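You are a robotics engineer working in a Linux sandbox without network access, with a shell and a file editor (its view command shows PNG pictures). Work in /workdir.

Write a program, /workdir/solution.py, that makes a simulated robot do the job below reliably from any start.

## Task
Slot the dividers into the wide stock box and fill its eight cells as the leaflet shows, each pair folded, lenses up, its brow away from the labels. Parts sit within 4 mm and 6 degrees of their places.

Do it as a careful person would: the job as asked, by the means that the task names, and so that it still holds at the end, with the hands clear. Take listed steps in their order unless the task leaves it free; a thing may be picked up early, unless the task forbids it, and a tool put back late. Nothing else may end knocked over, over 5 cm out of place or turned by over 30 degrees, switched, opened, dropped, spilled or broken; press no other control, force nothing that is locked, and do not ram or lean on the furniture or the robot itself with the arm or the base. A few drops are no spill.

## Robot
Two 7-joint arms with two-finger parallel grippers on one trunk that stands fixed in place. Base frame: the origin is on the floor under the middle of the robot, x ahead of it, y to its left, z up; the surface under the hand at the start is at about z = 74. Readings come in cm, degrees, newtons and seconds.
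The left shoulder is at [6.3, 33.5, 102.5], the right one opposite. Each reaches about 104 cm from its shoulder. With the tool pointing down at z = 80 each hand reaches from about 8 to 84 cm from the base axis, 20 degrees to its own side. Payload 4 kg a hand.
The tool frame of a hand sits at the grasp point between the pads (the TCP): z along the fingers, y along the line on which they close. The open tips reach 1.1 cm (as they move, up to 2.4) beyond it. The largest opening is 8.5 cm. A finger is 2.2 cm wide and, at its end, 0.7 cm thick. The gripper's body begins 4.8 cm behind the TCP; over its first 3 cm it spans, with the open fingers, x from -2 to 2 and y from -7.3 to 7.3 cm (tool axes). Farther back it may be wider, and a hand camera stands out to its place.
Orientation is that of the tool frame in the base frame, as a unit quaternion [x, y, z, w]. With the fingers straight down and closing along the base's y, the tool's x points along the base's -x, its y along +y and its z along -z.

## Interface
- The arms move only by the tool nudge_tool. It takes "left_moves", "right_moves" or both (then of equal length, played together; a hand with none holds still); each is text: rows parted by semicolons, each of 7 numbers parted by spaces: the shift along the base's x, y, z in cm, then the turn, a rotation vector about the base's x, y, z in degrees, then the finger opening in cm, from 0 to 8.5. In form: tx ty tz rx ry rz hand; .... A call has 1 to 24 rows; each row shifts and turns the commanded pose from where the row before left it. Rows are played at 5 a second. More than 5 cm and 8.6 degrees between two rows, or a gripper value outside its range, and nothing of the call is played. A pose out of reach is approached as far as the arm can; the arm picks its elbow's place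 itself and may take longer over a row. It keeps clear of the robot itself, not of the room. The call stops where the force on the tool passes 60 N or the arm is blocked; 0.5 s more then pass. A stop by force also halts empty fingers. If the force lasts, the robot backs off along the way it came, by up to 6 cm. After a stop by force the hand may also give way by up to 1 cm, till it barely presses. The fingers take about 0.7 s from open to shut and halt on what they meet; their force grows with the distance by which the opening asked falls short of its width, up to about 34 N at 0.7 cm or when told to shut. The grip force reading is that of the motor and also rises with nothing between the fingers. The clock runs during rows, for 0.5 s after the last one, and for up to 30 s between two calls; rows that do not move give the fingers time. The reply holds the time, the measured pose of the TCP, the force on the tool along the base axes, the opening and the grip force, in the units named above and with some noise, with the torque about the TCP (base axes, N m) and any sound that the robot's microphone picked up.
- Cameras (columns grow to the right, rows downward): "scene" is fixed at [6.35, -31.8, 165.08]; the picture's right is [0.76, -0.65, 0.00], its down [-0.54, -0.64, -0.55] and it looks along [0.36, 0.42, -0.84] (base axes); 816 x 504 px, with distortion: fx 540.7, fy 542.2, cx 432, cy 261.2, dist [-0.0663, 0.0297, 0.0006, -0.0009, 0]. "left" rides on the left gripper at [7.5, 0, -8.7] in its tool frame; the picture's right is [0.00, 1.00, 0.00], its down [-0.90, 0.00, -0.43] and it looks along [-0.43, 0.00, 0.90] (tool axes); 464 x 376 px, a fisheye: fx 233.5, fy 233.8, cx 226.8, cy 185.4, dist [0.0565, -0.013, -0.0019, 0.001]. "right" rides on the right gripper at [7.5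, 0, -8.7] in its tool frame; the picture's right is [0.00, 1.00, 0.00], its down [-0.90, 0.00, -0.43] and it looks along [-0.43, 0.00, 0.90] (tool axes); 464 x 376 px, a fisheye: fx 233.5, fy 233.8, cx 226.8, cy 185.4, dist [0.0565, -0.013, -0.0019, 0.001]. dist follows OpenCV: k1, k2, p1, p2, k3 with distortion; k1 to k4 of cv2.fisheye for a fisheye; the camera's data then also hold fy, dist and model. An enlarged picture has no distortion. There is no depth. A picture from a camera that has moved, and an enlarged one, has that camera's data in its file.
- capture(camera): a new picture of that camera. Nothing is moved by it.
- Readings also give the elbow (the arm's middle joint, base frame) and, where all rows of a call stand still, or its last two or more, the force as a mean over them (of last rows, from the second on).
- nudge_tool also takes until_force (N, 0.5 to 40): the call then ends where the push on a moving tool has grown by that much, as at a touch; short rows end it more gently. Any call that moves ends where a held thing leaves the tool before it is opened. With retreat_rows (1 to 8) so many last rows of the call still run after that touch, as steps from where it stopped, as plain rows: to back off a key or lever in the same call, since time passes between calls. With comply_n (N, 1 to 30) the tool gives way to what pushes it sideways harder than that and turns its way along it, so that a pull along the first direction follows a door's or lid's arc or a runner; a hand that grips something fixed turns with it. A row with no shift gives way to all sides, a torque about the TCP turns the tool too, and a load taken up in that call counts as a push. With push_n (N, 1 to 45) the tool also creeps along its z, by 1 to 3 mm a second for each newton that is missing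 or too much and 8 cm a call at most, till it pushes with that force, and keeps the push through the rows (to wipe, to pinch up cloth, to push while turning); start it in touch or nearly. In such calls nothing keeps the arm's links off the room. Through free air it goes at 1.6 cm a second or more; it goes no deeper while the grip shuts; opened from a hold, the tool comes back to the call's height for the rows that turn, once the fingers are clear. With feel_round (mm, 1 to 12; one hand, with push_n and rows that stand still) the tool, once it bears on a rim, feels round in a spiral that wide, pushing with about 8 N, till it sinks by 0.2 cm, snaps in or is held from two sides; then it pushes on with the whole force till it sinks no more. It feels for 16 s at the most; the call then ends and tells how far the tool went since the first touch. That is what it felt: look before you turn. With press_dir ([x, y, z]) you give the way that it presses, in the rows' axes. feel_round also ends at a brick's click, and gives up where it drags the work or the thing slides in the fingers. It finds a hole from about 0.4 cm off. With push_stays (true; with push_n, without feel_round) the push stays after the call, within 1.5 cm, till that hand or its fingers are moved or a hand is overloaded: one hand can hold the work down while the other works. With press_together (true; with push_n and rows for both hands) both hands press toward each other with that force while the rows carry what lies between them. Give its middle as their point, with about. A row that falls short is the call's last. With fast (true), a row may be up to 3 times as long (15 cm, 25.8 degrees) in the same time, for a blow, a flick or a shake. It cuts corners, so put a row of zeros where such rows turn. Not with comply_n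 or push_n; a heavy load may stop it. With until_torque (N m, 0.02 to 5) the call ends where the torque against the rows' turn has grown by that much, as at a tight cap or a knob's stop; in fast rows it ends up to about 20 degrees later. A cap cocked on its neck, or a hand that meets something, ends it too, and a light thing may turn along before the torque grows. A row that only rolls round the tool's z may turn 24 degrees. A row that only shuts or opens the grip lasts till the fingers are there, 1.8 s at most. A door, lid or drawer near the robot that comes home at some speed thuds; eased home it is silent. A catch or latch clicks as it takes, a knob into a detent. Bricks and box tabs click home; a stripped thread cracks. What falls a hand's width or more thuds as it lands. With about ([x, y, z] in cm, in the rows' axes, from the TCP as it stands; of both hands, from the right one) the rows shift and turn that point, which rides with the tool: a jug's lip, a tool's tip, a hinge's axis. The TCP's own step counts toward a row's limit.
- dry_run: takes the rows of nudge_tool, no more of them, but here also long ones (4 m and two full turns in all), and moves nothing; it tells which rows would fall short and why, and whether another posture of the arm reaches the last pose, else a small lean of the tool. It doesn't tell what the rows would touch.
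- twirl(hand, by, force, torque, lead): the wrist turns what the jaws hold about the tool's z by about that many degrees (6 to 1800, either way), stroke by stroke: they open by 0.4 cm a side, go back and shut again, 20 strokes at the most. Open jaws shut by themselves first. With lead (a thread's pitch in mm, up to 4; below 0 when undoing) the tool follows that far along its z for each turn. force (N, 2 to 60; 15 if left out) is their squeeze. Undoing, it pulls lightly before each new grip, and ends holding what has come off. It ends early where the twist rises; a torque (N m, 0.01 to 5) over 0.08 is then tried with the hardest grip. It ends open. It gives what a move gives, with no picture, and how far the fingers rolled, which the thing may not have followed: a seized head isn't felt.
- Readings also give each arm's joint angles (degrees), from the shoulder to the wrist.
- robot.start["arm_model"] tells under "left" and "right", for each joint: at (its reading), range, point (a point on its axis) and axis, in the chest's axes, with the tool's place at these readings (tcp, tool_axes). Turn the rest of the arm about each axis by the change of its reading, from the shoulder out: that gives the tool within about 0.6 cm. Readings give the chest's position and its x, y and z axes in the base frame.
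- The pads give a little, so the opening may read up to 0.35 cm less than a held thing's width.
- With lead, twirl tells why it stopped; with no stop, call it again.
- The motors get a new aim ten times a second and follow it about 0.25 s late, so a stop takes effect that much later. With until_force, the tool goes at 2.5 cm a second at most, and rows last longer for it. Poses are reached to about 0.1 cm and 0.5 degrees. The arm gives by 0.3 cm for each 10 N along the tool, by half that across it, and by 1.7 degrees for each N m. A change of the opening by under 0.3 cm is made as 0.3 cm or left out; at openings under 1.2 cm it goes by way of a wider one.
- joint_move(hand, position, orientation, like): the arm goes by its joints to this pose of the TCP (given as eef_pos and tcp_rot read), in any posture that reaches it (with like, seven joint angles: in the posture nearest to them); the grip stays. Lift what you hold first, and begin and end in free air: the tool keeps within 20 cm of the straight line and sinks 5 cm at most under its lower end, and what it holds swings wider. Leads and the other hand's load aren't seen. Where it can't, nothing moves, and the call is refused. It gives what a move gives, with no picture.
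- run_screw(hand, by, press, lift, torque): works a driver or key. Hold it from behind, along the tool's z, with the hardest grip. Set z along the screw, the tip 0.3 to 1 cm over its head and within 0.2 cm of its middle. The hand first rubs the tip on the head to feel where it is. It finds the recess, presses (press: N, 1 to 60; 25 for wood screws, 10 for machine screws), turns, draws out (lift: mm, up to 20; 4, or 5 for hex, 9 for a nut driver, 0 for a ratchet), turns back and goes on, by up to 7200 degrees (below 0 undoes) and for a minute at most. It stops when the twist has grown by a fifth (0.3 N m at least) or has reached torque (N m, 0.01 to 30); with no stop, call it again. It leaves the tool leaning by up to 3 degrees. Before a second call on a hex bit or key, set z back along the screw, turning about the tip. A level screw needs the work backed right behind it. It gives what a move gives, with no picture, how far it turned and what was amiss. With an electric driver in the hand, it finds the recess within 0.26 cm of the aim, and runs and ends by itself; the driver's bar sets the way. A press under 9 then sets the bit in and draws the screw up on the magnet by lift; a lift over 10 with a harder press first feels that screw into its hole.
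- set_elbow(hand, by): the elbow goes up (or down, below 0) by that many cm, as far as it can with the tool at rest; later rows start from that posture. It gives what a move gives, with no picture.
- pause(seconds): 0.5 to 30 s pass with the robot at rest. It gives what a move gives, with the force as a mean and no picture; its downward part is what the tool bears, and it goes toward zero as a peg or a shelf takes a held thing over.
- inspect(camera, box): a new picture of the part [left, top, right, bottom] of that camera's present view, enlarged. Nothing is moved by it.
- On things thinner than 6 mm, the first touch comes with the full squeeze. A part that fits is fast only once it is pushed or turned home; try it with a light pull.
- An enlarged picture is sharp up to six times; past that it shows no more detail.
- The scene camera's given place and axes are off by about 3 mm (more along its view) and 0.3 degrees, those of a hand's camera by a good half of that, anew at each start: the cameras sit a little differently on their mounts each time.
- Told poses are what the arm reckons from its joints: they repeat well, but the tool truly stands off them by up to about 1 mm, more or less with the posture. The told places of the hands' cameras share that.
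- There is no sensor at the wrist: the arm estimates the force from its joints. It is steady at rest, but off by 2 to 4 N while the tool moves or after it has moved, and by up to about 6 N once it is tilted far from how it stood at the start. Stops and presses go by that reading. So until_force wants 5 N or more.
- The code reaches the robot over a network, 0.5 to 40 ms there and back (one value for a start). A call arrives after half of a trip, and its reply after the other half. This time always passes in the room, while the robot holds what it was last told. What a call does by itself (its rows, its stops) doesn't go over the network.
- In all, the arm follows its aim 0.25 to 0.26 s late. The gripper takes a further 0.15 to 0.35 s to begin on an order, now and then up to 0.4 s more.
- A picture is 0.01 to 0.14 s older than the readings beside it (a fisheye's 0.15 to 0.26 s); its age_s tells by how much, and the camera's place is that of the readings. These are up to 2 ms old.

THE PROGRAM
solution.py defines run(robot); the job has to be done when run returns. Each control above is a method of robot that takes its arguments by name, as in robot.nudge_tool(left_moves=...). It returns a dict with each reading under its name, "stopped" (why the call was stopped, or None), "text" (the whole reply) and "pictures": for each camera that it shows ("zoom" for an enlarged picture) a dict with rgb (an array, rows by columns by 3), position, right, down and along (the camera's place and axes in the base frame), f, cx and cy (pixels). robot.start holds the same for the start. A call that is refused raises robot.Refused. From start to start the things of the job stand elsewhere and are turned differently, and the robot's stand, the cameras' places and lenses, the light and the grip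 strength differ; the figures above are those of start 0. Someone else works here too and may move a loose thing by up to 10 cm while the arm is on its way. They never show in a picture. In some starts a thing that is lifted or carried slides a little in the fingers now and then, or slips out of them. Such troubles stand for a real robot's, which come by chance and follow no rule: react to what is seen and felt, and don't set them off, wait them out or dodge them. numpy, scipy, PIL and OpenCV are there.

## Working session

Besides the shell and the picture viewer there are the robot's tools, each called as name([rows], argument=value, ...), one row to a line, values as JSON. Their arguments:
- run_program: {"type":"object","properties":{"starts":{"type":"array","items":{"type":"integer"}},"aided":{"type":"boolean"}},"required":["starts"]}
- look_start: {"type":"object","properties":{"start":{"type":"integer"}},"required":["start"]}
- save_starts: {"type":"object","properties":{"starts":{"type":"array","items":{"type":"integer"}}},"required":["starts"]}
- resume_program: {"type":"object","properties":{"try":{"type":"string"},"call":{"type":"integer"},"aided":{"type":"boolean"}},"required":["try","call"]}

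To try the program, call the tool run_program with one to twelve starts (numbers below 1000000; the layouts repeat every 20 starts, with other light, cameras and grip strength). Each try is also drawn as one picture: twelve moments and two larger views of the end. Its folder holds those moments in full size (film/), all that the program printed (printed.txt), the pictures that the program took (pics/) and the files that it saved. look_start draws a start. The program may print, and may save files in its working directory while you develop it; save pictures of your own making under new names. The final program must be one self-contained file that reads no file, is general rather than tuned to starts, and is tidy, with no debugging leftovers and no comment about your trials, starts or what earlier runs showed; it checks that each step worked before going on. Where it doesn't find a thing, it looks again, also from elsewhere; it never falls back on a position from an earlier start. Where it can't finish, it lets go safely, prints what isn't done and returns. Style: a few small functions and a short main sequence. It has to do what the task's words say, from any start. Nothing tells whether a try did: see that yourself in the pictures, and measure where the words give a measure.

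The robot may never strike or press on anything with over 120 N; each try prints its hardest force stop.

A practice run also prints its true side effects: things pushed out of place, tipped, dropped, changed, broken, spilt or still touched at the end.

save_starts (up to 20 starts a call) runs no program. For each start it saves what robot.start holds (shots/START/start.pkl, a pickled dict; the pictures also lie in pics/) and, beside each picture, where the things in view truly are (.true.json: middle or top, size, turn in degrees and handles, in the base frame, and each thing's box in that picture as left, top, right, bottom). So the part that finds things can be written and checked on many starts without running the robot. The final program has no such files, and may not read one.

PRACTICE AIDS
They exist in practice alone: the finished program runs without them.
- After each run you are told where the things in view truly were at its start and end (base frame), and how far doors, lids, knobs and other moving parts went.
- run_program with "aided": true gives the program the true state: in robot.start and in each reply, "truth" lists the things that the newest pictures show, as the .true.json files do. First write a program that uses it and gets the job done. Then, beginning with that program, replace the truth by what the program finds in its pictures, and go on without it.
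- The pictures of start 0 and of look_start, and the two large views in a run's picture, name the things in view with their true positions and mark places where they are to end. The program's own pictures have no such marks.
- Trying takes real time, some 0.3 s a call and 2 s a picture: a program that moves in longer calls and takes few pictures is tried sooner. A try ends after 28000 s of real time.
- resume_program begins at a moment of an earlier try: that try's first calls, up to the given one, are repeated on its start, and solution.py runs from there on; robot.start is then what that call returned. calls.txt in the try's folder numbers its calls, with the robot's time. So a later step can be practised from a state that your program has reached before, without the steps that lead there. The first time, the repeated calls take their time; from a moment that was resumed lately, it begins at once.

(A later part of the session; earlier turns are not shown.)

```bash
cd /workdir; cat src/c_robot.py
```

```text
# ---------------------------------------------------------------- moving

WIDE, PAIR_OPENING, DIVIDER_OPENING, LIFT = 8.5, 5.7, 1.4, 7.8
CAMERA, LINKS, WRIST = frame(7.5, 0, -8.7), (42.1, 31.4), 31
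# The wrist's distance and bearing from the shoulder, the upper arm's lean, the wrist's bend and the tool's twist.
Posture = namedtuple('Posture', 'stretch bearing lean bend twist')


def cheapest(options, complaint):
    """The rest of the option that begins with the lowest cost."""
    cost, *rest = min(options, key=lambda option: option[0], default=[np.inf])
    if cost == np.inf:
        raise Failed(complaint)
    return rest


class Hand:
    """An arm with its gripper and its camera."""

    def __init__(self, robot, name):
        self.robot, self.name, self.side = robot, name, 1 if name == 'left' else -1
        self.shoulder, self.opening, self.source = np.array([6.3, 33.5 * self.side, 102.5]), WIDE, None
        self.read(robot.start)
        camera = np.eye(4)
        camera[:3] = np.transpose([robot.start['pictures'][name][k] for k in ('right', 'down', 'along', 'position')])
        self.mount = inv(self.pose) @ camera

    def read(self, reply):
        self.pose = frame(*reply[self.name + '_eef_pos'])
        self.pose[:3, :3] = Rotation.from_quat(reply[self.name + '_tcp_rot']).as_matrix()
        self.width, self.joints, self.elbow = (reply[f'{self.name}_{k}'] for k in ('gripper_width', 'joint angles', 'elbow'))

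    def view(self, sharp=None):
        """What the camera sees, with enlargements worked in round the points that have to be sharp."""
        picture = self.robot.capture(camera=self.name)['pictures'][self.name]
        view = View(picture, self.pose, self.mount, self.width, 1 if sharp is None else 3)
        for part in () if sharp is None else view.parts(sharp):
            view.sharpen(part, self.robot.inspect(camera=self.name, box=part.tolist())['pictures']['zoom'])
        return view

    def posture(self, T):
        """How the arm stands with its tool at T and its elbow up."""
        x, y, z = apply(T, [0, 0, -WRIST]) - self.shoulder
        stretch, bearing = norm([x, y, z]), np.degrees(np.arctan2(y, x))
        slope = np.degrees(np.arcsin(z / stretch))
        upper, fore = (np.degrees(np.arccos(np.clip((stretch ** 2 + a * a - b * b) / (2 * stretch * a), -1, 1)))
                       for a, b in (LINKS, LINKS[::-1]))
        ahead, aside, above = T[:3, 2] @ frame(yaw=bearing, pitch=fore - slope)[:3, :3]
        bend = np.degrees(np.arccos(ahead)) * (1 if -above > 0.5 * abs(aside) else -1)
        return Posture(stretch, bearing, 90 - slope - upper, bend, (yaw_of(T @ DOWN) - bearing + 180) % 360 - 180)

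    def strain(self, T):
        """0 for an easy pose, and 1 at the end of the reach or short of where the shoulder or the wrist flips."""
        stretch, _, lean, bend, twist = self.posture(T)
        return max(0, (stretch - 70.8) / 2, (28.5 - stretch) / 2, (13 - lean) / 4, (18 - bend) / 9, (bend - 106) / 6,
                   (abs(twist) - 140) / 22)

    def swing(self, T):
        """Goes to T by the joints, into the posture with the elbow up and the wrist unwound."""
        arm = self.posture(T)
        like = np.array([-arm.bearing * self.side, arm.lean, 0, 90, 0, arm.bend, -arm.twist * self.side])
        with suppress(self.robot.Refused):
            self.read(self.robot.joint_move(hand=self.name, position=T[:3, 3].tolist(), like=like.tolist(),
                                            orientation=Rotation.from_matrix(T[:3, :3]).as_quat().tolist()))

    def straighten(self):
        """Brings the arm back to that posture where it has drifted."""
        if min(self.joints[1], self.joints[5]) < 0:
            high = frame(*self.pose[:2, 3], TABLE + 26, yaw_of(self.pose @ DOWN), -10) @ DOWN
            high[0, 3] = max(high[0, 3], 48)
            self.go(up(self.pose, high[2, 3] - self.pose[2, 3]))
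            self.swing(high)
        elif abs((self.elbow - self.shoulder) @ frame(yaw=self.posture(self.pose).bearing)[:3, 1]) > 10:
            self.read(self.robot.set_elbow(hand=self.name, by=20))

    def rows(self, A, B, step):
        """Rows from A to B that go round the shoulder and turn the tool the way that the wrist allows."""
        start, end = self.posture(A), self.posture(B)
        spin = np.radians([0, 0, end.bearing + end.twist - start.bearing - start.twist])
        rest = (Rotation.from_matrix(B[:3, :3] @ A[:3, :3].T) * Rotation.from_rotvec(-spin)).as_rotvec()
        for n in count(int(np.degrees(norm(spin) + norm(rest)) / 8) + 2):
            places = np.linspace(A[:3, 3], B[:3, 3], n) - self.shoulder
            radius = norm(places[:, :2], axis=1, keepdims=True)
            places[:, :2] *= np.maximum(min(radius[0, 0], radius[-1, 0], 42) / radius, 1)
            shifts = np.diff(places, axis=0)
            if norm(shifts, axis=1).max() < step:
                break
        turns = [Rotation.from_rotvec(rest * t) * Rotation.from_rotvec(spin * t) for t in np.linspace(0, 1, n)]
        return [[*shift, *(b * a.inv()).as_rotvec(degrees=True)] for shift, a, b in zip(shifts, turns, turns[1:])]

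    def play(self, rows, **limits):
        for i in range(0, len(rows), 24):
            text = '; '.join(' '.join(f'{v:.4f}' for v in (*row, self.opening)) for row in rows[i:i + 24])
            reply = self.robot.nudge_tool(**{self.name + '_moves': text}, **limits)
            self.read(reply)
            if reply['stopped']:
                return False
        return True

    def go(self, *poses, step=4.0, **limits):
        """Moves through these poses and tells whether it came to the last one without a stop."""
        rows = [row for A, B in zip((self.pose, *poses), poses) for row in self.rows(A, B, step)]
        return self.play(rows, **limits) and norm(self.pose[:3, 3] - poses[-1][:3, 3]) < 0.5

    def move(self, *poses, step=4.0):
        """Moves through free air and comes to rest."""
        if not self.go(*poses, poses[-1], step=step):
            raise Failed(f'the {self.name} hand was stopped on its way')

    def feel(self, *poses, force=7):
        """Goes down through these poses till it bears on something; returns the height that is left."""
        for _ in range(3):
            before = self.pose[2, 3]
            if self.go(*poses, step=0.8, until_force=force) or before - self.pose[2, 3] < 0.15:
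                break
            poses = [T for T in poses if T[2, 3] < self.pose[2, 3] + 0.05] or poses[-1:]
            if self.pose[2, 3] - poses[-1][2, 3] < 0.5:
                break
        return self.pose[2, 3] - poses[-1][2, 3]

    def grip(self, opening):
        self.opening = opening
        self.play([[0] * 6] * 3)

    def take(self, narrowest, widest):
        opening = self.opening
        self.grip(0)
        if not narrowest < self.width < widest:
            self.grip(opening)
            raise Failed('the fingers did not close on it')
        self.source = self.pose

    def let_go(self):
        """Opens just enough and backs out along the fingers."""
        self.source = None
        if not self.opening:
            self.grip(max(self.width + 0.55, DIVIDER_OPENING))
        if self.pose[2, 3] < TABLE + LIFT + 2:
            back = self.pose @ frame(z=-4)
            self.go(back, up(back, 4), step=2)

    def put_back(self):
        """Returns what the fingers still hold to where it was taken, or else sets it down where it is, and lets go."""
        if self.source is not None:
            self.grip(0)
            if self.width > 0.1:
                over = up(self.source, LIFT)
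                back = self.go(up(self.pose, max(0, over[2, 3] - self.pose[2, 3])), over)
                self.feel(self.source if back else up(self.pose, self.source[2, 3] - self.pose[2, 3]))
        self.let_go()


class Bench:
    """The two hands, of which one works at a time, and what they have seen."""

    def __init__(self, robot):
        self.hands = [Hand(robot, 'right'), Hand(robot, 'left')]
        self.hand, self.box, self.seated, self.views = self.hands[0], None, [], []
        self.seen, self.spares, self.spots, self.support = {}, {}, {}, 1

    def strain(self, hand, *poses):
        """A hand's highest strain at these poses; infinite out of reach, off the table or where the other one waits."""
        worst = 0
        for T in poses:
            tip, arm = hand.side * apply(inv(self.box) @ T, [[0, 0, 0], [0, 0, -45]])[:, 1]
            worst = max(worst, hand.strain(T), tip < -22.5, (arm - 46) / 5)
        return worst if worst < 1 else np.inf

    def rise(self, hand, height):
        if hand.pose[2, 3] < height - 2:
            hand.move(up(hand.pose, height - hand.pose[2, 3]), step=2)

    def park(self, hand):
        self.rise(hand, self.box[2, 3] + 8)
        y, z = apply(self.box, [40 - self.box[0, 3], 42 * hand.side, 14])[1:]
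        hand.move(up(hand.pose, max(0, z - hand.pose[2, 3])), frame(40, y, z + 2) @ DOWN)

    def travel(self, hand, opening, *poses, height=8.0):
        """Goes up to this height over the rim, across to the first pose and on through the others."""
        if hand is not self.hand:
            self.park(self.hand)
            self.hand = hand
        height += self.box[2, 3]
        self.rise(hand, height)
        hand.straighten()
        hand.opening = opening
        hand.move(*(up(T, height - T[2, 3]) for T in (hand.pose, poses[0]) if T[2, 3] < height - 0.5), *poses)

    def look(self, T, aside=0.0, height=21.0, hands=None, sharp=None):
        """A view from above T, heading along its x; the camera leans where the arm would not reach otherwise."""
        options = []
        for hand, lean, roll in product(hands or self.hands, (0, 15, -15, 30, -30, 45), (0, 15, -15)):
            eye = frame(*T[:3, 3], yaw_of(T)) @ frame(-height * np.tan(np.radians(lean)), aside, height)
            tool = eye @ frame(roll=roll - np.degrees(aside / height)) @ frame(pitch=-14 - lean) @ DOWN @ inv(CAMERA)
            cost = abs(lean) + 0.8 * abs(roll) + 10 * (hand is not self.hand) + 14 * self.strain(hand, tool)
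            options.append((cost, hand, tool))
        hand, tool = cheapest(options, 'no hand can look there')
        self.travel(hand, WIDE, tool)
        return self.glance(sharp)

    def glance(self, sharp=None):
        """A view from where the working hand is; over the box it also updates the box's pose."""
        view, self.support = self.hand.view(sharp), 1
        x, y, z = apply(inv(self.box), view.eye)
        if abs(x) < 16 and abs(y) < 15.7 and z > 13:
            tops = np.vstack([RIM, *(TOPS[seat] for seat in self.seated)])
            self.support, T = fit_box(view, self.box, tops)
            if self.support < 0.9 and abs(x) < 10 and abs(y) < 9 and z > 18:
                self.support, T = best_of([(self.support + 0.05, T), search_box(view, self.box, tops)])
            if self.support > 0.8:
                self.box = T
        return view

    def aim(self, sharp=None):
        """A glance before something is lowered, which must not go into a box that has moved away."""
        view = self.glance(sharp)
        if self.support < 0.55:
            raise Failed('the box is not where it was')
        return view

    def recover(self):
        """Frees the hand after a step that failed, and finds the box again."""
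        self.hand.put_back()
        for x, y in ((0, 0), (5, -6), (5, 6), (-4, 0)):
            with suppress(Failed):
                self.look(self.box @ frame(x, y), height=24)
                if self.support > 0.8:
                    return
        raise Failed('the box is not to be seen')

    def find_box(self):
        for x, y, z in ((43, 17, 104), (50, 17, 110), (43, 32, 110)):
            for hand in self.hands:
                hand.swing(frame(x, y * hand.side, z, pitch=-12) @ DOWN)
                hand.grip(WIDE)
            around = frame(x, 0, TABLE + RIM_OVER_TABLE)
            support, T = best_of(search_box(hand.view(), around, RIM) for hand in self.hands)
            if support > 0.8:
                self.box = T
                return self.park(self.hands[1])
        raise Failed('the box is not to be seen')

    def calibrate(self, hand):
        """Finds how a camera sits on its hand, with the box's floor as the ground for the finger pads."""
        for x in (9, 7, 11):
            view = self.look(self.box @ frame(x, 4 * hand.side), height=20, hands=[hand])
            hand.mount = inv(hand.pose) @ camera_from_pads(view, hand.pose)
            support, T = search_box(self.look(self.box @ frame(x - 7), height=22, hands=[hand]), self.box, RIM)
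            if support > 0.75:
                self.box = T
                return
        raise Failed(f'the {hand.name} camera does not confirm the box')

    def survey(self):
        """Looks over the whole table, each time from other places."""
        shift = np.random.default_rng().uniform(-4, 4, 2) if self.views else (0, 0)
        self.views = []
        for y, x in ((28, 2), (42, 2), (42, 16), (28, 16), (0, 16), (0, 2), (-28, 2), (-28, 16), (-42, 16), (-42, 2)):
            with suppress(Failed):
                self.views.append(self.look(self.box @ frame(x + shift[0], y + shift[1] * (abs(y) < 40)), height=24))
```

```bash
cd /workdir; cat src/d_steps.py
```

```text
# ---------------------------------------------------------------- the dividers

ATTEMPTS = 7
FINGERTIP = frame(z=-2.4)


def next_spare(bench, kind):
    """The rough pose of the divider of this kind that stands nearest to the box."""
    if not bench.spares.get(kind):
        bench.survey()
        for sort in DIVIDER_LENGTH:
            missing = sum(seat[0] == sort and seat not in bench.seated for seat in SEATS)
            found = search_dividers(bench.views, bench.box, sort)[:missing]
            bench.spares[sort] = sorted(found, key=lambda T: norm(difference(bench.box, T)[:2]))
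    if not bench.spares[kind]:
        raise Failed('none is to be seen')
    return bench.spares[kind].pop(0)


def plan_divider(bench, kind, T, seat):
    """A hand, which way round it faces along the divider, and its grasp, clear of the crossing dividers."""
    options = []
    shifts = (0, -3, 3, -6, -8) if kind == 'brown' else (-2.2, 2.7, -6, 6, -9)
    for hand, yaw, shift, pitch in product(bench.hands, (0, 180), shifts, (15, 5, 25, 35)):
        facing, grasp = frame(yaw=yaw), frame(shift, 0, -2, pitch=-pitch) @ DOWN @ FINGERTIP
        poses = [up(place @ facing @ grasp, height) for place in (T, seat) for height in (0, LIFT)]
        cost = abs(shift) + abs(pitch - 15) / 8 + max(abs(hand.posture(P).twist) for P in poses) / 40
        options.append((cost + (hand is not bench.hand) + 4 * bench.strain(hand, *poses), hand, facing, grasp))
    return cheapest(options, 'no hand reaches both it and its place')


def stands_at(T, place, length, rise=0.65):
    """Whether both ends of a divider are where they would be in this place."""
    _, y, z = apply(inv(place) @ T, [[-length / 2, 0, 0], [length / 2, 0, 0]]).T
    return abs(y).max() < 0.45 and -1.2 < z.min() and z.max() < rise


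def locate_divider(bench, kind, T, hand):
    """The pose of the divider near T, from one view beside it and one straight over it."""
    length, inside, y = DIVIDER_LENGTH[kind], in_box(bench.box, T), (inv(bench.box) @ T)[1, 3]
    open_side = -bench.box[:3, 0] if kind == 'white' else bench.box[:3, 1] * (-1 if inside and y < -5 else 1)
    side, hands, slack = np.sign(T[:3, 1] @ open_side), None if inside else [hand], 0.6 if inside else 1.1
    sharp = apply(T, [(x * length, 0, z) for x in np.linspace(-0.55, 0.55, 12) for z in (1, -2)])
    for aside, height in ((10, 20), (8, 19), (12, 23)):
        with suppress(Failed):
            beside = bench.look(T @ frame(0 if inside else length / 2), side * aside, height, hands, sharp)
            over = bench.look(T, 0, height, hands)
            upright = sight_plane(over, T, length, -slack, slack)
            top = bench.box[2, 3] + DIVIDER_HEIGHT - (BOX_DEPTH if inside else RIM_OVER_BOARD)
            level = divider_in_planes(T, length, [upright, (0, 0, 1, -top)])
            slant = sight_plane(beside, level, length, *sorted([0.6 * side, -2 * side]), 0.05 if inside else 0.5)
            found = divider_in_planes(T, length, [upright, slant])
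            if inside:
                return found
            if -1.5 < found[2, 3] - top < 2.5 and not in_box(bench.box, found):
                shift = divider_shift(beside, over, found, length)
                return (level if stands_at(found, level, length, 0.95) else found) @ frame(shift)
    raise Failed('it does not stand where it was')


def take_divider(bench, hand, T, grasp):
    """Lifts the divider and returns the grasp as it came about."""
    tool = T @ grasp
    bench.travel(hand, DIVIDER_OPENING, up(tool, 7), up(tool, 3))
    if hand.feel(up(tool, 2.8), tool) > 1.25:
        raise Failed('the fingers did not come down beside it')
    hand.take(0.1, 0.6)
    hand.move(up(hand.source, LIFT), step=2)
    return grasp @ offset(difference(tool, hand.source) * [1, 0, 1, 0, 1, 0])  # the pads centre and square it


def insert_divider(bench, kind, place, facing, grasp):
    """Wiggles one end in first, leans it on its wall and wiggles the other end in; tells whether it entered."""
    hand, tilt, shift = bench.hand, np.degrees(1.7 / DIVIDER_LENGTH[kind]), (grasp @ inv(FINGERTIP))[0, 3]
    low = -np.sign(shift if abs(shift) > 1 else facing[0, 0])
    short = 0.4 if place in ('left', 'right') else -0.2  # next to a wall the fingers need the room over the rim
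    hand.move(up(bench.box @ SEATS[kind, place] @ facing @ grasp, LIFT - 0.4))
    bench.aim(apply(bench.box, RIM[:, :3]))
    foot = bench.box @ SEATS[kind, place] @ facing @ frame(z=-DIVIDER_HEIGHT)
    entry = np.array([(-0.3, 4.2, tilt), (-0.25, 3.7, tilt), (0.3, 3.2, tilt), (0.3, 2.6, tilt / 2.5), (0.25, 2.1, 0)])
    wiggled = zip(np.vstack([np.linspace(a, b, 8) for a, b in zip(entry, entry[1:])]), cycle((0, 0.25, 0, -0.25)))
    steps = [((-0.3, 6.5, tilt), 0), *wiggled, ((0.15, 1.9, 0), 0), ((0.15, short, 0), 0)]
    way = [foot @ frame(low * x, y, z, pitch=low * pitch) @ frame(z=DIVIDER_HEIGHT) @ grasp for (x, z, pitch), y in steps]
    hand.move(way[0])
    return hand.feel(*way) + short < 1.35 and hand.width > 0.1


def press_divider(bench, kind, T, seat):
    """Presses a divider that hangs in its seat down with shut fingers, where it stands highest."""
    x, options = np.clip(-6 * pitch_of(inv(seat) @ T), -9, 9) * DIVIDER_LENGTH[kind] / 24, []
    for hand, yaw, pitch in product(bench.hands, (0, 180), (5, 20, 35)):
        tool = seat @ frame(x, 0, np.sin(np.radians(pitch)) - 0.2, yaw, -pitch) @ DOWN @ FINGERTIP
        options.append((pitch / 30 + (hand is not bench.hand) + bench.strain(hand, tool, up(tool, LIFT)), hand, tool))
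    hand, tool = cheapest(options, 'no hand can press it down')
    bench.travel(hand, 0, up(tool, LIFT), up(tool, 4.5))
    hand.feel(up(tool, 4.3), tool, force=15)


def slot_divider(bench, kind, place):
    """Brings a divider to its seat and measures that it stands there."""
    T, rack, presses, length = None, None, 0, DIVIDER_LENGTH[kind]
    for _ in range(ATTEMPTS):
        try:
            rough = next_spare(bench, kind) if T is None else T
            T = T if in_box(bench.box, rough) else None
            hand, facing, grasp = plan_divider(bench, kind, rough, bench.box @ SEATS[kind, place])
            T = locate_divider(bench, kind, rough @ facing, hand) @ facing
            seat = bench.box @ SEATS[kind, place]
            if stands_at(T, seat, length):
                return bench.seated.append((kind, place))
            if stands_at(T, seat, length, rise=2.85) and (presses := presses + 1) % 3:
                press_divider(bench, kind, T, seat)
            else:
                rack = rack if in_box(bench.box, T) else T
                grasp = take_divider(bench, hand, T @ facing, grasp)
                if not insert_divider(bench, kind, place, facing, grasp):
                    T, hand.source = rack, rack @ facing @ grasp
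                    raise Failed('it did not go down')
                hand.let_go()
            T = seat
        except Failed as failure:
            print(f'{place} {kind} divider: {failure}')
            bench.recover()
        if T is not None and in_box(bench.box, T):
            T = bench.box @ SEATS[kind, place]
    raise Failed(f'the {place} {kind} divider is not in its place')


# ---------------------------------------------------------------- the glasses

TIP, DEPTH, JAW, CARRY = 2.05, 1.0, PAIR_OPENING / 2, 4.8
# Pad, rib, links and body with camera, in the tool's axes: x from, x to, |y| from, |y| to, and z of the front face.
GRIPPER = np.array([(-1.1, 1.1, JAW, JAW + 0.75, TIP), (-0.75, 0.75, JAW, JAW + 1, TIP - 0.6),
                    (-2, 2, JAW, JAW + 3, TIP - 4.9), (-4.5, 10, -4.5, 4.5, -6.8)])
CORNERS = np.array([(x, y * side, part[4]) for part in GRIPPER[2:] for x in part[:2] for y in part[2:4] for side in (1, -1)] +
                   [(x, y, -31) for x in (-5, 5) for y in (-5, 5)])


def distances(tool, points):
    """How far each point stays from the gripper as it comes in along its fingers to this pose."""
    x, y, z = apply(inv(tool), points).T[:, :, None]
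    sides = GRIPPER[:, 0] - x, x - GRIPPER[:, 1], GRIPPER[:, 2] - abs(y), abs(y) - GRIPPER[:, 3], z - GRIPPER[:, 4]
    return np.max(sides, axis=0).min(1)


def crowding(bench, tool):
    """A cost for tilting the tool and for coming near the table, the cells' walls or the leaflet behind the racks."""
    tool = inv(bench.box) @ tool
    x, y, z = apply(tool, CORNERS).T
    walls = WALLS[norm(WALLS - tool[:3, 3], axis=1) < 13]
    room = min(distances(tool, walls).min(initial=1) - 0.15, z.min() + RIM_OVER_BOARD - 0.5)
    leaflet = np.minimum(x - 26 - z / 2, (30 - abs(y)) / 2).max().clip(0, 5)
    return np.degrees(np.arccos(min(1, -tool[2, 2]))) / 20 + shortage(room) + leaflet / 2


def shortage(room):
    return 8 * max(0.15 - room, 0) + 60 * max(-0.15 - room, 0)


def effort(bench, hand, tool):
    """A cost for the arm's posture at this pose of the tool, on its way there, and lifted."""
    strain = bench.strain(hand, tool, tool @ frame(z=-7), up(tool, LIFT))
    return 1.5 * strain + abs(hand.posture(tool).twist) / 150 + 0.15 * (hand is not bench.hand)


def pair_grasps(T, kind):
    """Costs and ways to take one lens between the nose gap and the outer rim, leaning away from the end of the cell."""
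    lying = 15 * round(pitch_of(T) / 15)
    flat, upright = np.cos(np.radians(lying)), np.sin(np.radians(lying))
    for side, x, lean, pitch, flip in product((1, -1), (0, 0.5, -0.4), (7.5, 3, -12), range(-60, 61, 15), (0, 180)):
        depth = 0.55 + abs(lean + 3) / 23 - 0.9 * abs(np.sin(np.radians(pitch)) * flat)
        lens = frame(x - 1.3 + 0.6 * upright, 3.4 * side, 0.45, roll=lean * side)
        grasp = lens @ frame(pitch=pitch - lying) @ frame(yaw=flip) @ DOWN @ frame(z=depth - TIP)
        room = (distances(grasp, WIRES[kind][:, :3]) - WIRES[kind][:, 3]).min()
        unusual = 0.6 * (x != 0) + 3 * max(-x * upright, 0) + (lean != 7.5) + 2 * (side < 0)
        yield shortage(room + 0.15) + unusual, grasp


def resting_places(bench, name, T):
    """Costs and places for a pair that cannot go to its cell in one grasp: on a freed spot, or righted in place."""
    balls, spine = WIRES[name[1]], np.outer(np.linspace(-5, 5, 5), [0, 1, 0])
    others = [bench.seen[other] if other in bench.seen else next(sightings(bench, other), bench.box)
              for other in CELLS if other != name]
    taken = cKDTree(np.vstack([apply(S, spine) for S in others]))
    spots = [(frame(*S[:3, 3], yaw_of(bench.box) + yaw), abs(yaw) / 180)
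             for S in bench.spots.values() if abs(pitch_of(S)) < 10 for yaw in range(-135, 181, 45)]
    if abs(pitch_of(T)) > 35 and not in_box(bench.box, T):
        ground = (apply(T, balls[:, :3])[:, 2] - balls[:, 3]).min()
        spots += [(frame(*T[:2, 3], ground + PAIR_HEIGHT, yaw_of(T) + yaw), 1) for yaw in (0, 180)]
    pitches = (0, 25 * np.sign(pitch_of(T))) if abs(pitch_of(T)) < 135 else (90, -90, 105)
    for (spot, cost), pitch in product(spots, pitches):
        lying = frame(pitch=pitch) @ RESTING
        place = up(spot @ lying, (balls[:, 3] - apply(lying, balls[:, :3])[:, 2]).max() - PAIR_HEIGHT)
        if taken.query(apply(place, spine))[0].min() > 6.5:
            yield cost + 0.5 * (pitch != 0) + norm(difference(T, place)[:3]) / 50, place


def plan_pair(bench, name, T, view, tried):
    """A hand, a grasp and a resting place for a pair; the place is None where it can go straight to its cell."""
    border = np.vstack([outline(view, colour) for colour in ROWS])
    others = view.ground(border[wire_gaps(view, border, T, WIRES[name[1]])[3] > 0.6], T[2, 3] + 0.4)
    others = others[norm(others - T[:3, 3], axis=1) < 12]
    picks = []
    for cost, grasp in pair_grasps(T, name[1]):
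        cost += crowding(bench, T @ grasp) + min(np.sum(distances(T @ grasp, others) < 0.2) / 5, 4)
        cost += sum(norm(difference(grasp, old) / [1, 1, 1, 20, 20, 500]) < 0.3 for old in tried)
        picks += [(cost + effort(bench, hand, T @ grasp), hand, grasp) for hand in bench.hands if cost < 12]
    picks = sorted((pick for pick in picks if pick[0] < np.inf), key=lambda pick: pick[0])

    def options(picks, places):
        for (cost, hand, grasp), (extra, place) in product(picks, places):
            tool = (bench.box @ CELLS[name] if place is None else place) @ grasp
            if (cost := cost + effort(bench, hand, tool)) < np.inf and (crowded := crowding(bench, tool)) < 4:
                yield cost + extra + crowded, hand, grasp, place
    return cheapest(list(options(picks, [(0, None)])) or options(picks[:40], resting_places(bench, name, T)),
                    'no hand can take it where it lies')


def sightings(bench, name):
    """Where the survey shows a pair like this one, the clearest first."""
    found = [search_pair(view, name, bench.box[2, 3] - RIM_OVER_BOARD + PAIR_HEIGHT) for view in bench.views]
    while (best := best_of(found))[0] > 0.3:
        yield best[1]
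        found = [(score, T) for score, T in found if score and norm(difference(T, best[1])[:3]) > 4]


def places_to_look(bench, name):
    if name in bench.seen:
        yield bench.seen.pop(name)
    yield from sightings(bench, name)
    bench.survey()
    yield from sightings(bench, name)


def locate_pair(bench, name):
    """The pose of a pair, measured from straight above it, and that view."""
    for T in places_to_look(bench, name):
        for height in (21, 20, 19):
            with suppress(Failed):
                view = bench.look(frame(*T[:3, 3], yaw_of(bench.box)), height=height)
                score, found = search_pair(view, name, T[2, 3], T)
                if score < 0.4:
                    break
                moved, T = norm(found[:3, 3] - T[:3, 3]), found
                if moved < 1.5 and score > 0.65:
                    bench.seen[name] = T
                    return T, view
    raise Failed('it is not to be seen')


def range_pair(bench, name, T, view):
    """The pose of a pair with more views from aside, since one view tells its height poorly."""
    spot = frame(*T[:3, 3], yaw_of(bench.box))
    views = [view, bench.look(spot, -10 * np.sign((inv(bench.box) @ T)[1, 3]), 19)]
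    if abs(T[2, 2]) < 0.8:
        views.append(bench.look(spot @ frame(-10), height=20))
    starts = [frame(*unit(T[:3, 3] - view.eye) * farther) @ T for farther in (0, 1.5)]
    score, found = best_of(fit_pair(views, name, start, [1.5, 1.5, 1.5, 5, 4, 5], 1.2) for start in starts)
    if score < 0.35:
        raise Failed('it has moved')
    return found


def confirm_pair(hand, name, T):
    """The pose of a pair from close by; it has to be where it was seen from above."""
    score, found = fit_pair([hand.view()], name, T, [0.3, 0.3, 0.25, 2, 4, 3], 0.6)
    if score < 0.28 or norm(difference(T, found)[:3]) > 0.8:
        raise Failed('it has moved')
    return found


def take_pair(bench, hand, name, ranged, grasp):
    """Lifts the pair and returns how far toward its brow the close view is likely to misplace it."""
    bench.travel(hand, PAIR_OPENING, ranged @ grasp @ frame(z=-7), ranged @ grasp @ frame(z=-2.8))
    T = confirm_pair(hand, name, ranged)
    if hand.feel(T @ grasp @ frame(z=-2.6), T @ grasp) > 0.4:
        raise Failed('the fingers did not come down beside its lens')
    confirm_pair(hand, name, T)
    hand.take(4.3, 5.5)
    hand.move(up(hand.pose, bench.box[2, 3] + CARRY - T[2, 3]), step=2)
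    return np.clip(difference(ranged, T)[0] / 2, -0.12, 0.12)


def held_grasps(view, hand, name, grasp):
    """The grasp as the camera shows it, and the same with the pair's sag between the pads partly left uncorrected."""
    pads = frame(z=TIP - DEPTH)
    starts = [hand.pose @ pads @ frame(pitch=sag) @ inv(grasp @ pads) for sag in (0, 20, -20, 45, -45)]
    score, T = best_of(fit_pair([view], name, T, [0.5, 0.3, 0.5, 5, 15, 5], 0.7) for T in starts)
    actual = inv(T) @ hand.pose if score > 0.4 else grasp
    sag = difference(grasp, actual)[4]
    return [actual @ pads @ frame(pitch=-sag * share) @ inv(pads) for share in (0, 0.5, 1)]


def set_pair_down(bench, name, grasp, place, bias):
    """Lowers the held pair by touch into its cell, or onto a resting place."""
    hand = bench.hand
    for _ in range(3):
        target = bench.box @ CELLS[name] if place is None else place
        over = up(target @ grasp, bench.box[2, 3] + CARRY - target[2, 3])
        hand.move(up(hand.pose, max(0, over[2, 3] - hand.pose[2, 3])), over)
        grasps = held_grasps(bench.aim(), hand, name, grasp)
        target = bench.box @ CELLS[name] if place is None else place
        tools = [(6 * abs(x), target @ frame(x + bias) @ actual) for x in np.arange(-3, 4) * 0.12 for actual in grasps]
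        tool, = cheapest([(cost + crowding(bench, T), T) for cost, T in tools], 'the fingers find no room')
        hand.move(up(tool, 5.5))
        if hand.feel(up(tool, 5.3), tool) < (0.7 if place is None else 1.4):
            bench.seen[name] = target
            return hand.let_go()
    raise Failed('it did not go down')


def is_home(T, cell, slack):
    x, y, z, roll, pitch, yaw = difference(cell, T)
    return norm([x, y]) < slack and abs(yaw) < 13 * slack and abs(z) < 0.9 and norm([roll, pitch]) < 7


def fill_cell(bench, name):
    """Brings a pair to its cell until it is measured to lie there; tells whether it does."""
    tried = []
    for attempt in range(ATTEMPTS):
        try:
            T, view = locate_pair(bench, name)
            if is_home(T, bench.box @ CELLS[name], 0.28 + 0.015 * attempt if attempt else 0.37):
                return True
            T = range_pair(bench, name, T, view)
            hand, grasp, place = plan_pair(bench, name, T, view, tried)
            tried.append(grasp)
            if not in_box(bench.box, T):
                bench.spots.setdefault(name, T)
            bias = take_pair(bench, hand, name, T, grasp)
            set_pair_down(bench, name, grasp, place, bias)
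            tried.pop()
        except Failed as failure:
            print(f'{" ".join(name)}: {failure}')
            bench.recover()
    return False


# ---------------------------------------------------------------- the job

def do_job(bench):
    bench.find_box()
    for hand in bench.hands:
        bench.calibrate(hand)
    for kind, place in SEATS:
        slot_divider(bench, kind, place)
    for kind in COLUMNS:
        for name in [(colour, kind) for colour in ROWS if not fill_cell(bench, (colour, kind))]:
            fill_cell(bench, name)
    missing = [' '.join(name) for name in CELLS if not fill_cell(bench, name)]
    if missing:
        raise Failed('not in their cells: ' + ', '.join(missing))


def run(robot):
    bench = Bench(robot)
    try:
        do_job(bench)
        print('Done: all dividers and all pairs are in their places.')
    except (Failed, robot.Refused) as failure:
        print(f'The box is not finished: {failure}.')
    with suppress(Failed, robot.Refused):
        bench.hand.put_back()
        if bench.box is not None:
            bench.park(bench.hand)
```

```bash
cd /workdir; cat dev/debug.py; cat dev/fault_fall.py; cat dev/com.py; cat dev/show.py; cat dev/sum.sh dev/brief.sh
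```

```text
# ======== development wrapper
import builtins, pickle, time, traceback
class D: pass
class Cap(BaseException): pass
def print(*a): builtins.print('%6.1f' % D.t, *a, file=D.out, flush=True)
def _f(a, n=2): return '[' + ' '.join('%.*f' % (n, v) for v in np.ravel(a)) + ']'
class _Robot:
    def __init__(s, r): s.r, s.start, s.Refused, s.n = r, r.start, r.Refused, 0
    def __getattr__(s, n):
        def f(**k):
            if D.t > D.cap: raise Cap()
            r = getattr(s.r, n)(**k); s.n += 1; D.t = r.get('t', D.t); D.calls = s.n
            if n == 'capture':
                pic = dict(r['pictures'][k['camera']]); pic['png'] = cv2.imencode('.png', pic.pop('rgb')[:, :, ::-1])[1]
                D.truth = r.get('truth') or []
                h = [h for h in D.bench.hands if h.name == k['camera']][0]
                tag = [f.name for f in traceback.extract_stack() if f.name not in ('f', 'aim', 'view', 'glance', 'look', 'g', '<genexpr>', 'best_of')][-1]
                D.log.append(dict(tag=tag, cur=D.cur, hand=h.name, pic=pic, tool=h.pose.copy(), mount=h.mount.copy(), box=D.bench.box, width=h.width, truth=D.truth, t=D.t, call=s.n))
                _note()
            elif n == 'inspect':
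                pic = dict(r['pictures']['zoom']); pic['png'] = cv2.imencode('.png', pic.pop('rgb')[:, :, ::-1])[1]
                D.log[-1].setdefault('zooms', []).append((k['box'], pic))
            else:
                D.reply = r
                if D.bench.box is not None: D.el = max(D.el, apply(inv(D.bench.box), r['left_elbow'])[1])
                h = D.bench.hand.name
                D.J.append((s.n, D.t, h, r[h + '_eef_pos'], r[h + '_tcp_rot'], r[h + '_joint angles'], r[h + '_elbow'], r[h + '_ft_force']))
                if n != 'nudge_tool' and D.t > 20: print('   ', n, h, _f(D.bench.hand.joints, 0), '->', _f(r[h + '_joint angles'], 0))
                if r['stopped']: print('    stop call', s.n, h, r[h + '_eef_pos'], 'F', r[h + '_ft_force'], 'w', r[h + '_gripper_width'], r['stopped'][11:110])
            return r
        return f
def _true(name, near):
    l = sorted([t for t in D.truth if t['name'] == name], key=lambda t: norm(np.array(t['centre']) - near))
    return l[0] if l else None
def _note():
    for t in D.truth:
        if t['name'] == 'wide stock box': D.box = frame(*t['centre'][:2], 78.4, (t['yaw'] + 45) % 90 - 45)
        if 'glasses' in t['name']:
            o = D.known.get(t['name'])
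            if o and t['name'] != D.cur and norm(np.subtract(o['centre'], t['centre'])) > 0.25: print('  TRUTH moved', t['name'], o['centre'], t['centre'], t['yaw'], t['tilt'])
            D.known[t['name']] = t
def _boxerr(): return _f(difference(D.box, D.bench.box)[[0, 1, 2, 5]]) if any(t['name'] == 'wide stock box' for t in D.truth) else ''
def _pairerr(name, T):
    t = _true(' '.join(name), T[:3, 3])
    if t is None: return ''
    return 'err ' + _f(np.r_[T[:3, 3] - t['centre'], (yaw_of(T) - t['yaw'] - 90 + 180) % 360 - 180]) + ' tilt %.0f/%.0f' % (np.degrees(np.arccos(T[2, 2])), t['tilt'])
def _wrap(owner, name, after=None, before=None):
    old = owner[name] if isinstance(owner, dict) else getattr(owner, name)
    def g(*a, **k):
        if before: before(*a, **k)
        r = old(*a, **k)
        if after: after(r, *a, **k)
        return r
    owner.__setitem__(name, g) if isinstance(owner, dict) else setattr(owner, name, g)
_G = globals()
def _cur(c): D.cur = c; print('==', c, 'call', D.calls)
def _div(T, bench, kind, rough, hand):
    t = _true(kind + ' divider', T[:3, 3] - [0, 0, 2.1]); s = ''
    if t: s = 'err ' + _f(apply(inv(T), np.add(t['centre'], [0, 0, 2.1]))) + ' true top %.1f tilt %d' % (t['foot_top_z'][1], t['tilt'])
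    E = inv(bench.box) @ T
    print('  divider at', _f(E[:3, 3]), 'yaw %.1f pitch %.1f' % (yaw_of(E), pitch_of(E)), 'from rough', _f(difference(rough, T)[:3]), s, 'box', _boxerr())
def _loc(r, bench, name):
    print('  located score %.2f' % D.score, 'to cell', _f(difference(bench.box @ CELLS[name], r[0])), _pairerr(name, r[0]), 'box', _boxerr())
def _fitbox(r, view, T, *a, **k):
    D.log[-1]['support'] = r[0]
    if r[0] < 0.7 and D.bench.box is not None and not a[1:]: print('    box support %.2f' % r[0], D.log[-1]['tag'], len(D.log) - 1)
def _score(r, *a): D.score = r[0]
def _best(r, *a): D.best = r
def _held(r, view, hand, name, grasp):
    print('  held score %.2f' % D.best[0], _f(difference(grasp, r[0])), 'w', hand.width, _pairerr(name, hand.pose @ inv(r[0])), 'box', _boxerr())
def _feel(r, hand, *p, **k):
    if abs(r) > 0.15: print('    feel left %.2f' % r, 'w', hand.width)
def _go(r, hand, *p, **k):
    if not r and not D.reply['stopped']: print('    SHORT', hand.name, _f(hand.pose[:3, 3]), _f(p[-1][:3, 3]), _f(hand.joints, 0), _f(hand.posture(p[-1]), 0))
def _plan(r, bench, name, T, *a):
    print('  plan', r[0].name, 'grasp', _f((r[1] @ frame(z=TIP - DEPTH))[:3, 3]), 'axis', _f(r[1][:3, 2]), 'flip', r[1][0, 0] < 0, 'place', None if r[2] is None else (_f((inv(bench.box) @ r[2])[:3, 3]), round(pitch_of(r[2]))))
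_wrap(_G, 'slot_divider', before=lambda b, k, p: _cur(k + ' divider ' + p))
_wrap(_G, 'fill_cell', before=lambda b, n: _cur(' '.join(n)))
_wrap(_G, 'locate_divider', _div)
_wrap(_G, 'stands_at', lambda r, T, P, L, *a, **k: abs(difference(P, T)[1]) < 2 and print('    ends', _f(apply(inv(P) @ T, [[-L / 2, 0, 0], [L / 2, 0, 0]])[:, 1:]), r))
_wrap(_G, 'plan_divider', lambda r, *a: print('  plan', r[0].name, 'yaw', round(yaw_of(r[1])), 'grasp', _f(r[2][:3, 3])))
_wrap(_G, 'locate_pair', _loc)
_wrap(_G, 'plan_pair', _plan)
_wrap(_G, 'range_pair', lambda r, b, n, T, v: print('  range %.2f' % D.score, _f(difference(T, r)), _pairerr(n, r)))
_wrap(_G, 'fit_box', _fitbox)
_wrap(_G, 'fit_pair', _score)
_wrap(_G, 'best_of', _best)
_wrap(_G, 'held_grasps', _held)
_wrap(_G, 'confirm_pair', lambda r, h, n, T: print('  confirm %.2f' % D.score, _f(difference(T, r)), _pairerr(n, r)))
_wrap(Hand, 'feel', _feel)
_wrap(Hand, 'go', _go)
_wrap(Bench, 'find_box', lambda r, b: print('box', _f(b.box[:3, 3]), '%.1f' % yaw_of(b.box), _boxerr()))
_wrap(Bench, 'calibrate', lambda r, b, h: print('calibrated', _f(b.box[:3, 3]), '%.1f' % yaw_of(b.box), _boxerr()))
_wrap(Bench, 'survey', lambda r, b: print('survey', len(b.views)))
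_wrap(Bench, '__init__', lambda r, b, robot: setattr(D, 'bench', b))
_wrap(_G, 'press_divider', lambda r, *a: print('  pressed'))
#FAULT
_run = run
def run(robot):
    D.out, D.t, D.log, D.truth, D.known, D.cur, D.box, D.el, D.calls = open('out.txt', 'w'), 0, [], [], {}, None, None, 0, 0
    D.cap, D.J = getattr(D, "cap0", 1100), []
    t0, c0 = time.time(), time.process_time()
    try: _run(_Robot(robot))
    except Cap: print('TIME CAP')
    except Exception: print(traceback.format_exc())
    finally:
        print('real %.0f cpu %.0f calls %d pics %d elbow %.0f' % (time.time() - t0, time.process_time() - c0, D.calls, len(D.log), D.el))
        pickle.dump(D.log, open('log.pkl', 'wb')); pickle.dump(D.J, open('joints.pkl', 'wb'))
D.rng = np.random.default_rng(); D.drops = 0
def _drop(bench, kind, place, facing, grasp, lo, hi):
    hand = bench.hand
    rows = hand.rows(hand.pose, up(bench.box @ SEATS[kind, place] @ facing @ grasp, LIFT - 0.4), 4.0)
    n = len(rows); k = int(D.rng.uniform(lo, hi) * n) - 2; rows = rows + [[0] * 6] * 4
    text = '; '.join(' '.join(f'{v:.4f}' for v in (*row, 0 if i < k else 1.5)) for i, row in enumerate(rows[:max(k, 0) + 4]))
    hand.read(hand.robot.nudge_tool(**{hand.name + '_moves': text})); hand.grip(1.5); hand.source = None
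    print('  DROP row', k, 'of', n)
    return hand.pose @ inv(grasp)
def _shoot(bench, kind, stop, start):
    before = D.before
    T = frame(*stop[:2, 3], bench.box[2, 3] - 1, yaw_of(bench.box))
    back = unit(start[:2, 3] - stop[:2, 3])
    pts = lambda T: apply(T, [(x, y, 0) for x in (-12, 0, 12) for y in (-12, 0, 12)])
    def shot(tag, T, aside=0):
        with suppress(Failed):
            bench.look(T, aside, 24, sharp=pts(T)); D.log[-1].update(tag=tag, drop=D.drops, kind=kind, stop=stop, start=start)
    for d in (0, 12): shot('path', frame(*back * d) @ T)
    lying = [t for t in D.truth if t['name'] == kind + ' divider' and t['tilt'] > 20 and all(norm(np.subtract(t['centre'], b)) > 1.5 for b in before)]
    print('  LYING', lying)
    if lying:
        t = lying[0]; before.append(t['centre'])
        T = frame(*t['centre'], t['yaw'] if kind == 'brown' else t['yaw'] % 180 - 90)
        shot('over', T)
        shot('aside', T @ frame(*((0, 9) if kind == 'brown' else (-9, 0))))
        shot('aside', T @ frame(*((0, -9) if kind == 'brown' else (9, 0))))
    D.drops += 1
D.before = []; D.white = D.rng.uniform() < 0.45
_ins = insert_divider
def insert_divider(bench, kind, place, facing, grasp):
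    if kind == 'brown' and D.white: return _ins(bench, kind, place, facing, grasp)
    start = bench.hand.pose @ inv(grasp)
    lo, hi = ((0.55, 1.25), (0.1, 0.5))[D.drops] if kind == 'brown' else ((0.7, 1.3), (0.2, 0.7))[D.drops]
    _shoot(bench, kind, _drop(bench, kind, place, facing, grasp, lo, hi), start)
    if D.drops == 2: raise Cap()
    raise D.Next()
D.Next = type('Next', (Exception,), {})
_slot = slot_divider
def slot_divider(bench, kind, place):
    while True:
        with suppress(D.Next): return _slot(bench, kind, place)
import sys; sys.path.insert(0,'/workdir/dev')
from logs import *
for f in ('a_geometry','b_vision','c_robot','d_steps'): exec(open('/workdir/src/%s.py'%f).read())
np.set_printoptions(precision=2,suppress=True,linewidth=170)
def V(e,sharp=True,mount=None):
    z=e.get('zooms',[]) if sharp else []
    v=View(e['pic'],e['tool'],e['mount'] if mount is None else mount,e['width'],3 if z else 1)
    for b,p in z: v.sharpen(np.array(b),{**p,'rgb':cv2.imdecode(p['png'],1)[:,:,::-1]})
    return v
def crop(e,v,Ts,name,half=60,scale=5,mask=False):
    c=v.project(Ts[0][:3,3]).astype(int); im=e['pic']['rgb'].copy()
    M=np.array([[scale,0,(half-c[0])*scale+(scale-1)/2],[0,scale,(half-c[1])*scale+(scale-1)/2]],float)
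    out=cv2.warpAffine(im,M,(2*half*scale,2*half*scale),flags=cv2.INTER_CUBIC)
    if mask:
        m=cv2.warpAffine(v.tint(name[0]),M,(2*half*scale,2*half*scale),flags=cv2.INTER_NEAREST).astype(np.uint8)
        cs,_=cv2.findContours(m,cv2.RETR_LIST,cv2.CHAIN_APPROX_NONE); cv2.drawContours(out,cs,-1,(255,255,255),1)
    for T,col in zip(Ts,((0,255,0),(0,255,255),(255,0,255))):
        for p in v.project(apply(T,WIRES[name[1]][::2,:3]))@M[:,:2].T+M[:,2]: cv2.circle(out,tuple(p.round().astype(int)),1,col,-1)
    return out
import sys; sys.path.insert(0,'/workdir/dev')
from logs import *
ims=[];lab=[];cache={}
cols,scale=int(sys.argv[1]),float(sys.argv[2])
for a in sys.argv[3:]:
    r,i=a.split(':')
    if r not in cache: cache[r]=log(r)
    for k in i.split(','):
        e=cache[r][int(k)]; ims.append(e['pic']['rgb']); lab.append('%s %s %s'%(r,k,e['tag']))
mont(ims,cols,labels=lab,scale=scale)
#!/bin/bash
# short summary of the runs with this number
cd /workdir
for d in runs/$1_*; do r=${d#runs/}; echo "#### $r"; dev/brief.sh $r | grep ': \|TRUTH\|CAP\|SHORT\|real\|pressed\|Error\|held thing\|feel left [1-9]\|feel left 0.[6-9]' | cut -c1-150; done
#!/bin/bash
grep -v '    ends\|^left_\|^right_\|^r$\|^[a-z_]*$' /workdir/runs/$1/out.txt | cut -c1-170 | sed 's/row [0-9]* (.* hand): the force.*//; s/ box $//; s/ t: .*//'
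```

```bash
cd /workdir; cut -c1-220 runs/034_start168/out.txt | head -120; python dev/t47.py 033
```

```text
  21.3     joint_move right [20 7 -8 102 7 61 -31] -> [20 7 -8 102 7 61 -31]
  26.5 box [45.37 8.70 77.86] 0.0 
  30.1 calibrated [45.44 8.71 78.32] 0.3 [-0.06 0.01 -0.08 0.32]
  38.1 calibrated [45.43 8.81 78.23] 0.1 [-0.07 0.11 -0.17 0.06]
  38.1 == brown divider left call 16
  59.5 survey 10
  59.5   plan right yaw 0 grasp [-0.21 0.00 0.39]
  70.1     ends [0.00 0.44 0.00 0.54] True
  70.1   divider at [2.56 -38.48 0.70] yaw -0.1 pitch -0.0 from rough [-2.94 0.02 0.00] err [-0.07 -0.07 0.19] true top 79.1 tilt 0 box 
  93.8   plan right yaw 0 grasp [-0.62 0.00 0.32]
 102.3   divider at [0.32 14.85 1.39] yaw 0.1 pitch -0.2 from rough [0.00 0.20 0.09] err [-0.37 -0.08 -0.15] true top 79.5 tilt 0 box 
 102.3     ends [-0.06 0.24 -0.04 0.34] True
 102.3 == brown divider middle call 68
 102.3   plan right yaw 0 grasp [-0.21 0.00 0.39]
 108.7     ends [0.00 0.29 0.00 0.29] True
 108.7   divider at [2.81 -42.07 0.70] yaw 0.1 pitch -0.0 from rough [-1.30 0.01 0.04] err [-0.02 -0.07 0.15] true top 79.1 tilt 0 box 
 131.9   plan right yaw 0 grasp [-0.62 0.00 0.32]
 135.5   divider at [0.05 0.01 1.17] yaw -0.2 pitch 0.6 from rough [0.00 -0.03 0.06] err [-0.05 0.01 -0.05] true top 79.5 tilt 0 box [0.10 -0.02 -0.03 0.76]
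 135.5     ends [0.04 0.19 -0.02 -0.04] True
 135.5 == brown divider right call 101
 135.5   plan right yaw 0 grasp [-0.21 0.00 0.39]
 140.6     ends [-0.00 0.15 -0.00 0.54] True
 140.6   divider at [2.41 -45.44 0.70] yaw -0.3 pitch -0.0 from rough [-1.53 0.22 0.16] err [-0.01 -0.08 0.03] true top 79.1 tilt 0 box 
 160.1     stop call 122 right [44.71, -6.18, 81.27] F [-1.7, 0.0, 2.8] w 0.29 row 14 (right hand): the force on the tool changed by as much as was asked; the commanded pose now 
 161.1     stop call 123 right [44.72, -6.14, 81.25] F [-2.1, 0.3, 1.3] w 0.29 row 2 (right hand): the force on the tool changed by as much as was asked; the commanded pose now l
 161.1     feel left 0.96 w 0.29
 161.1 right brown divider: it did not go down
 167.6     stop call 126 right [47.97, -36.64, 82.59] F [-1.5, 0.2, 3.2] w 0.32 row 8 (right hand): the force on the tool changed by as much as was asked; the commanded pose now l
 168.7     stop call 127 right [47.93, -36.61, 82.57] F [-1.8, 0.9, 2.1] w 0.32 row 2 (right hand): the force on the tool changed by as much as was asked; the commanded pose now l
 168.7     feel left 3.07 w 0.32
 175.1     box support 0.36 recover 29
 175.1   plan right yaw 0 grasp [-0.21 0.00 0.39]
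 181.9     set_elbow right [-73 34 -45 112 -12 47 38] -> [-48 26 -9 113 -34 54 61]
 183.5     box support 0.42 locate_divider 31
 183.5   divider at [0.00 -14.62 1.46] yaw -0.0 pitch 1.0 from rough [0.00 0.28 0.36] err [0.75 1.96 2.48] true top 83.6 tilt 8 box [-0.94 -2.26 -0.13 1.10]
 183.5     ends [0.29 0.58 0.27 0.15] True
 183.5 == white divider near call 139
 183.5   plan left yaw 180 grasp [2.08 0.00 0.32]
 192.8     ends [0.00 -0.24 -0.00 0.29] True
 192.8   divider at [14.10 33.27 0.71] yaw -90.9 pitch 0.0 from rough [-0.48 0.32 0.06] err [0.77 -0.22 0.13] true top 79.1 tilt 7 box 
 204.0   DROP row 7 of 10
 207.2     box support 0.59 shot 34
 209.6     box support 0.48 shot 35
 209.6   LYING [{'name': 'white divider', 'centre': [43.7, -17.7, 81.8], 'size': [32.9, 0.3, 4.2], 'yaw': -87.0, 'tilt': 90, 'foot_top_z': [80.9, 82.8]}]
 211.3     box support 0.55 shot 36
 213.7     box support 0.45 shot 37
 216.1 == white divider near call 193
 216.1   plan left yaw 180 grasp [2.08 0.00 0.32]
 223.1     ends [0.00 0.00 0.00 -0.00] True
 223.1   divider at [16.74 32.44 0.71] yaw -91.0 pitch 0.0 from rough [0.01 -0.12 0.06] err [-0.01 0.03 0.13] true top 79.1 tilt 0 box 
 233.4   DROP row 0 of 10
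 238.3   LYING []
 238.3 TIME CAP
 238.3 real 510 cpu 17 calls 222 pics 43 elbow 57
141 6 max r 0.28 yaw 1.0 tilt 5 mean [ 0.05 -0.04] box est [ 0.13 -0.08 -0.1  -0.51]
142 6 max r 0.43 yaw 3.3 tilt 5 mean [ 0.06 -0.07] box est [ 0.06 -0.02 -0.12 -0.05]
146 6 max r 0.23 yaw 2.2 tilt 5 mean [0.01 0.03] box est [ 0.03  0.11  0.06 -0.13]
147 6 max r 0.24 yaw 1.9 tilt 5 mean [ 0.06 -0.02] box est [ 0.1   0.06 -0.08  0.05]
158 6 max r 0.21 yaw 0.8 tilt 5 mean [-0.   -0.04] box est [-0.04  0.04 -0.08  0.29]
[[ 0.04 -0.1   0.12  0.07]
 [-0.   -0.07  0.1   0.06]
 [ 0.06 -0.07  0.07  0.07]
 [ 0.16 -0.08  0.15  0.06]
 [ 0.09  0.08  0.07  0.06]
 [-0.05  0.01  0.1   0.08]
 [ 0.01  0.05  0.05  0.08]
 [-0.03 -0.04  0.07  0.11]]
[0.18 0.18 0.2  0.21 0.21 0.22 0.23 0.24 0.28 0.43] 0.13494259666856837
```

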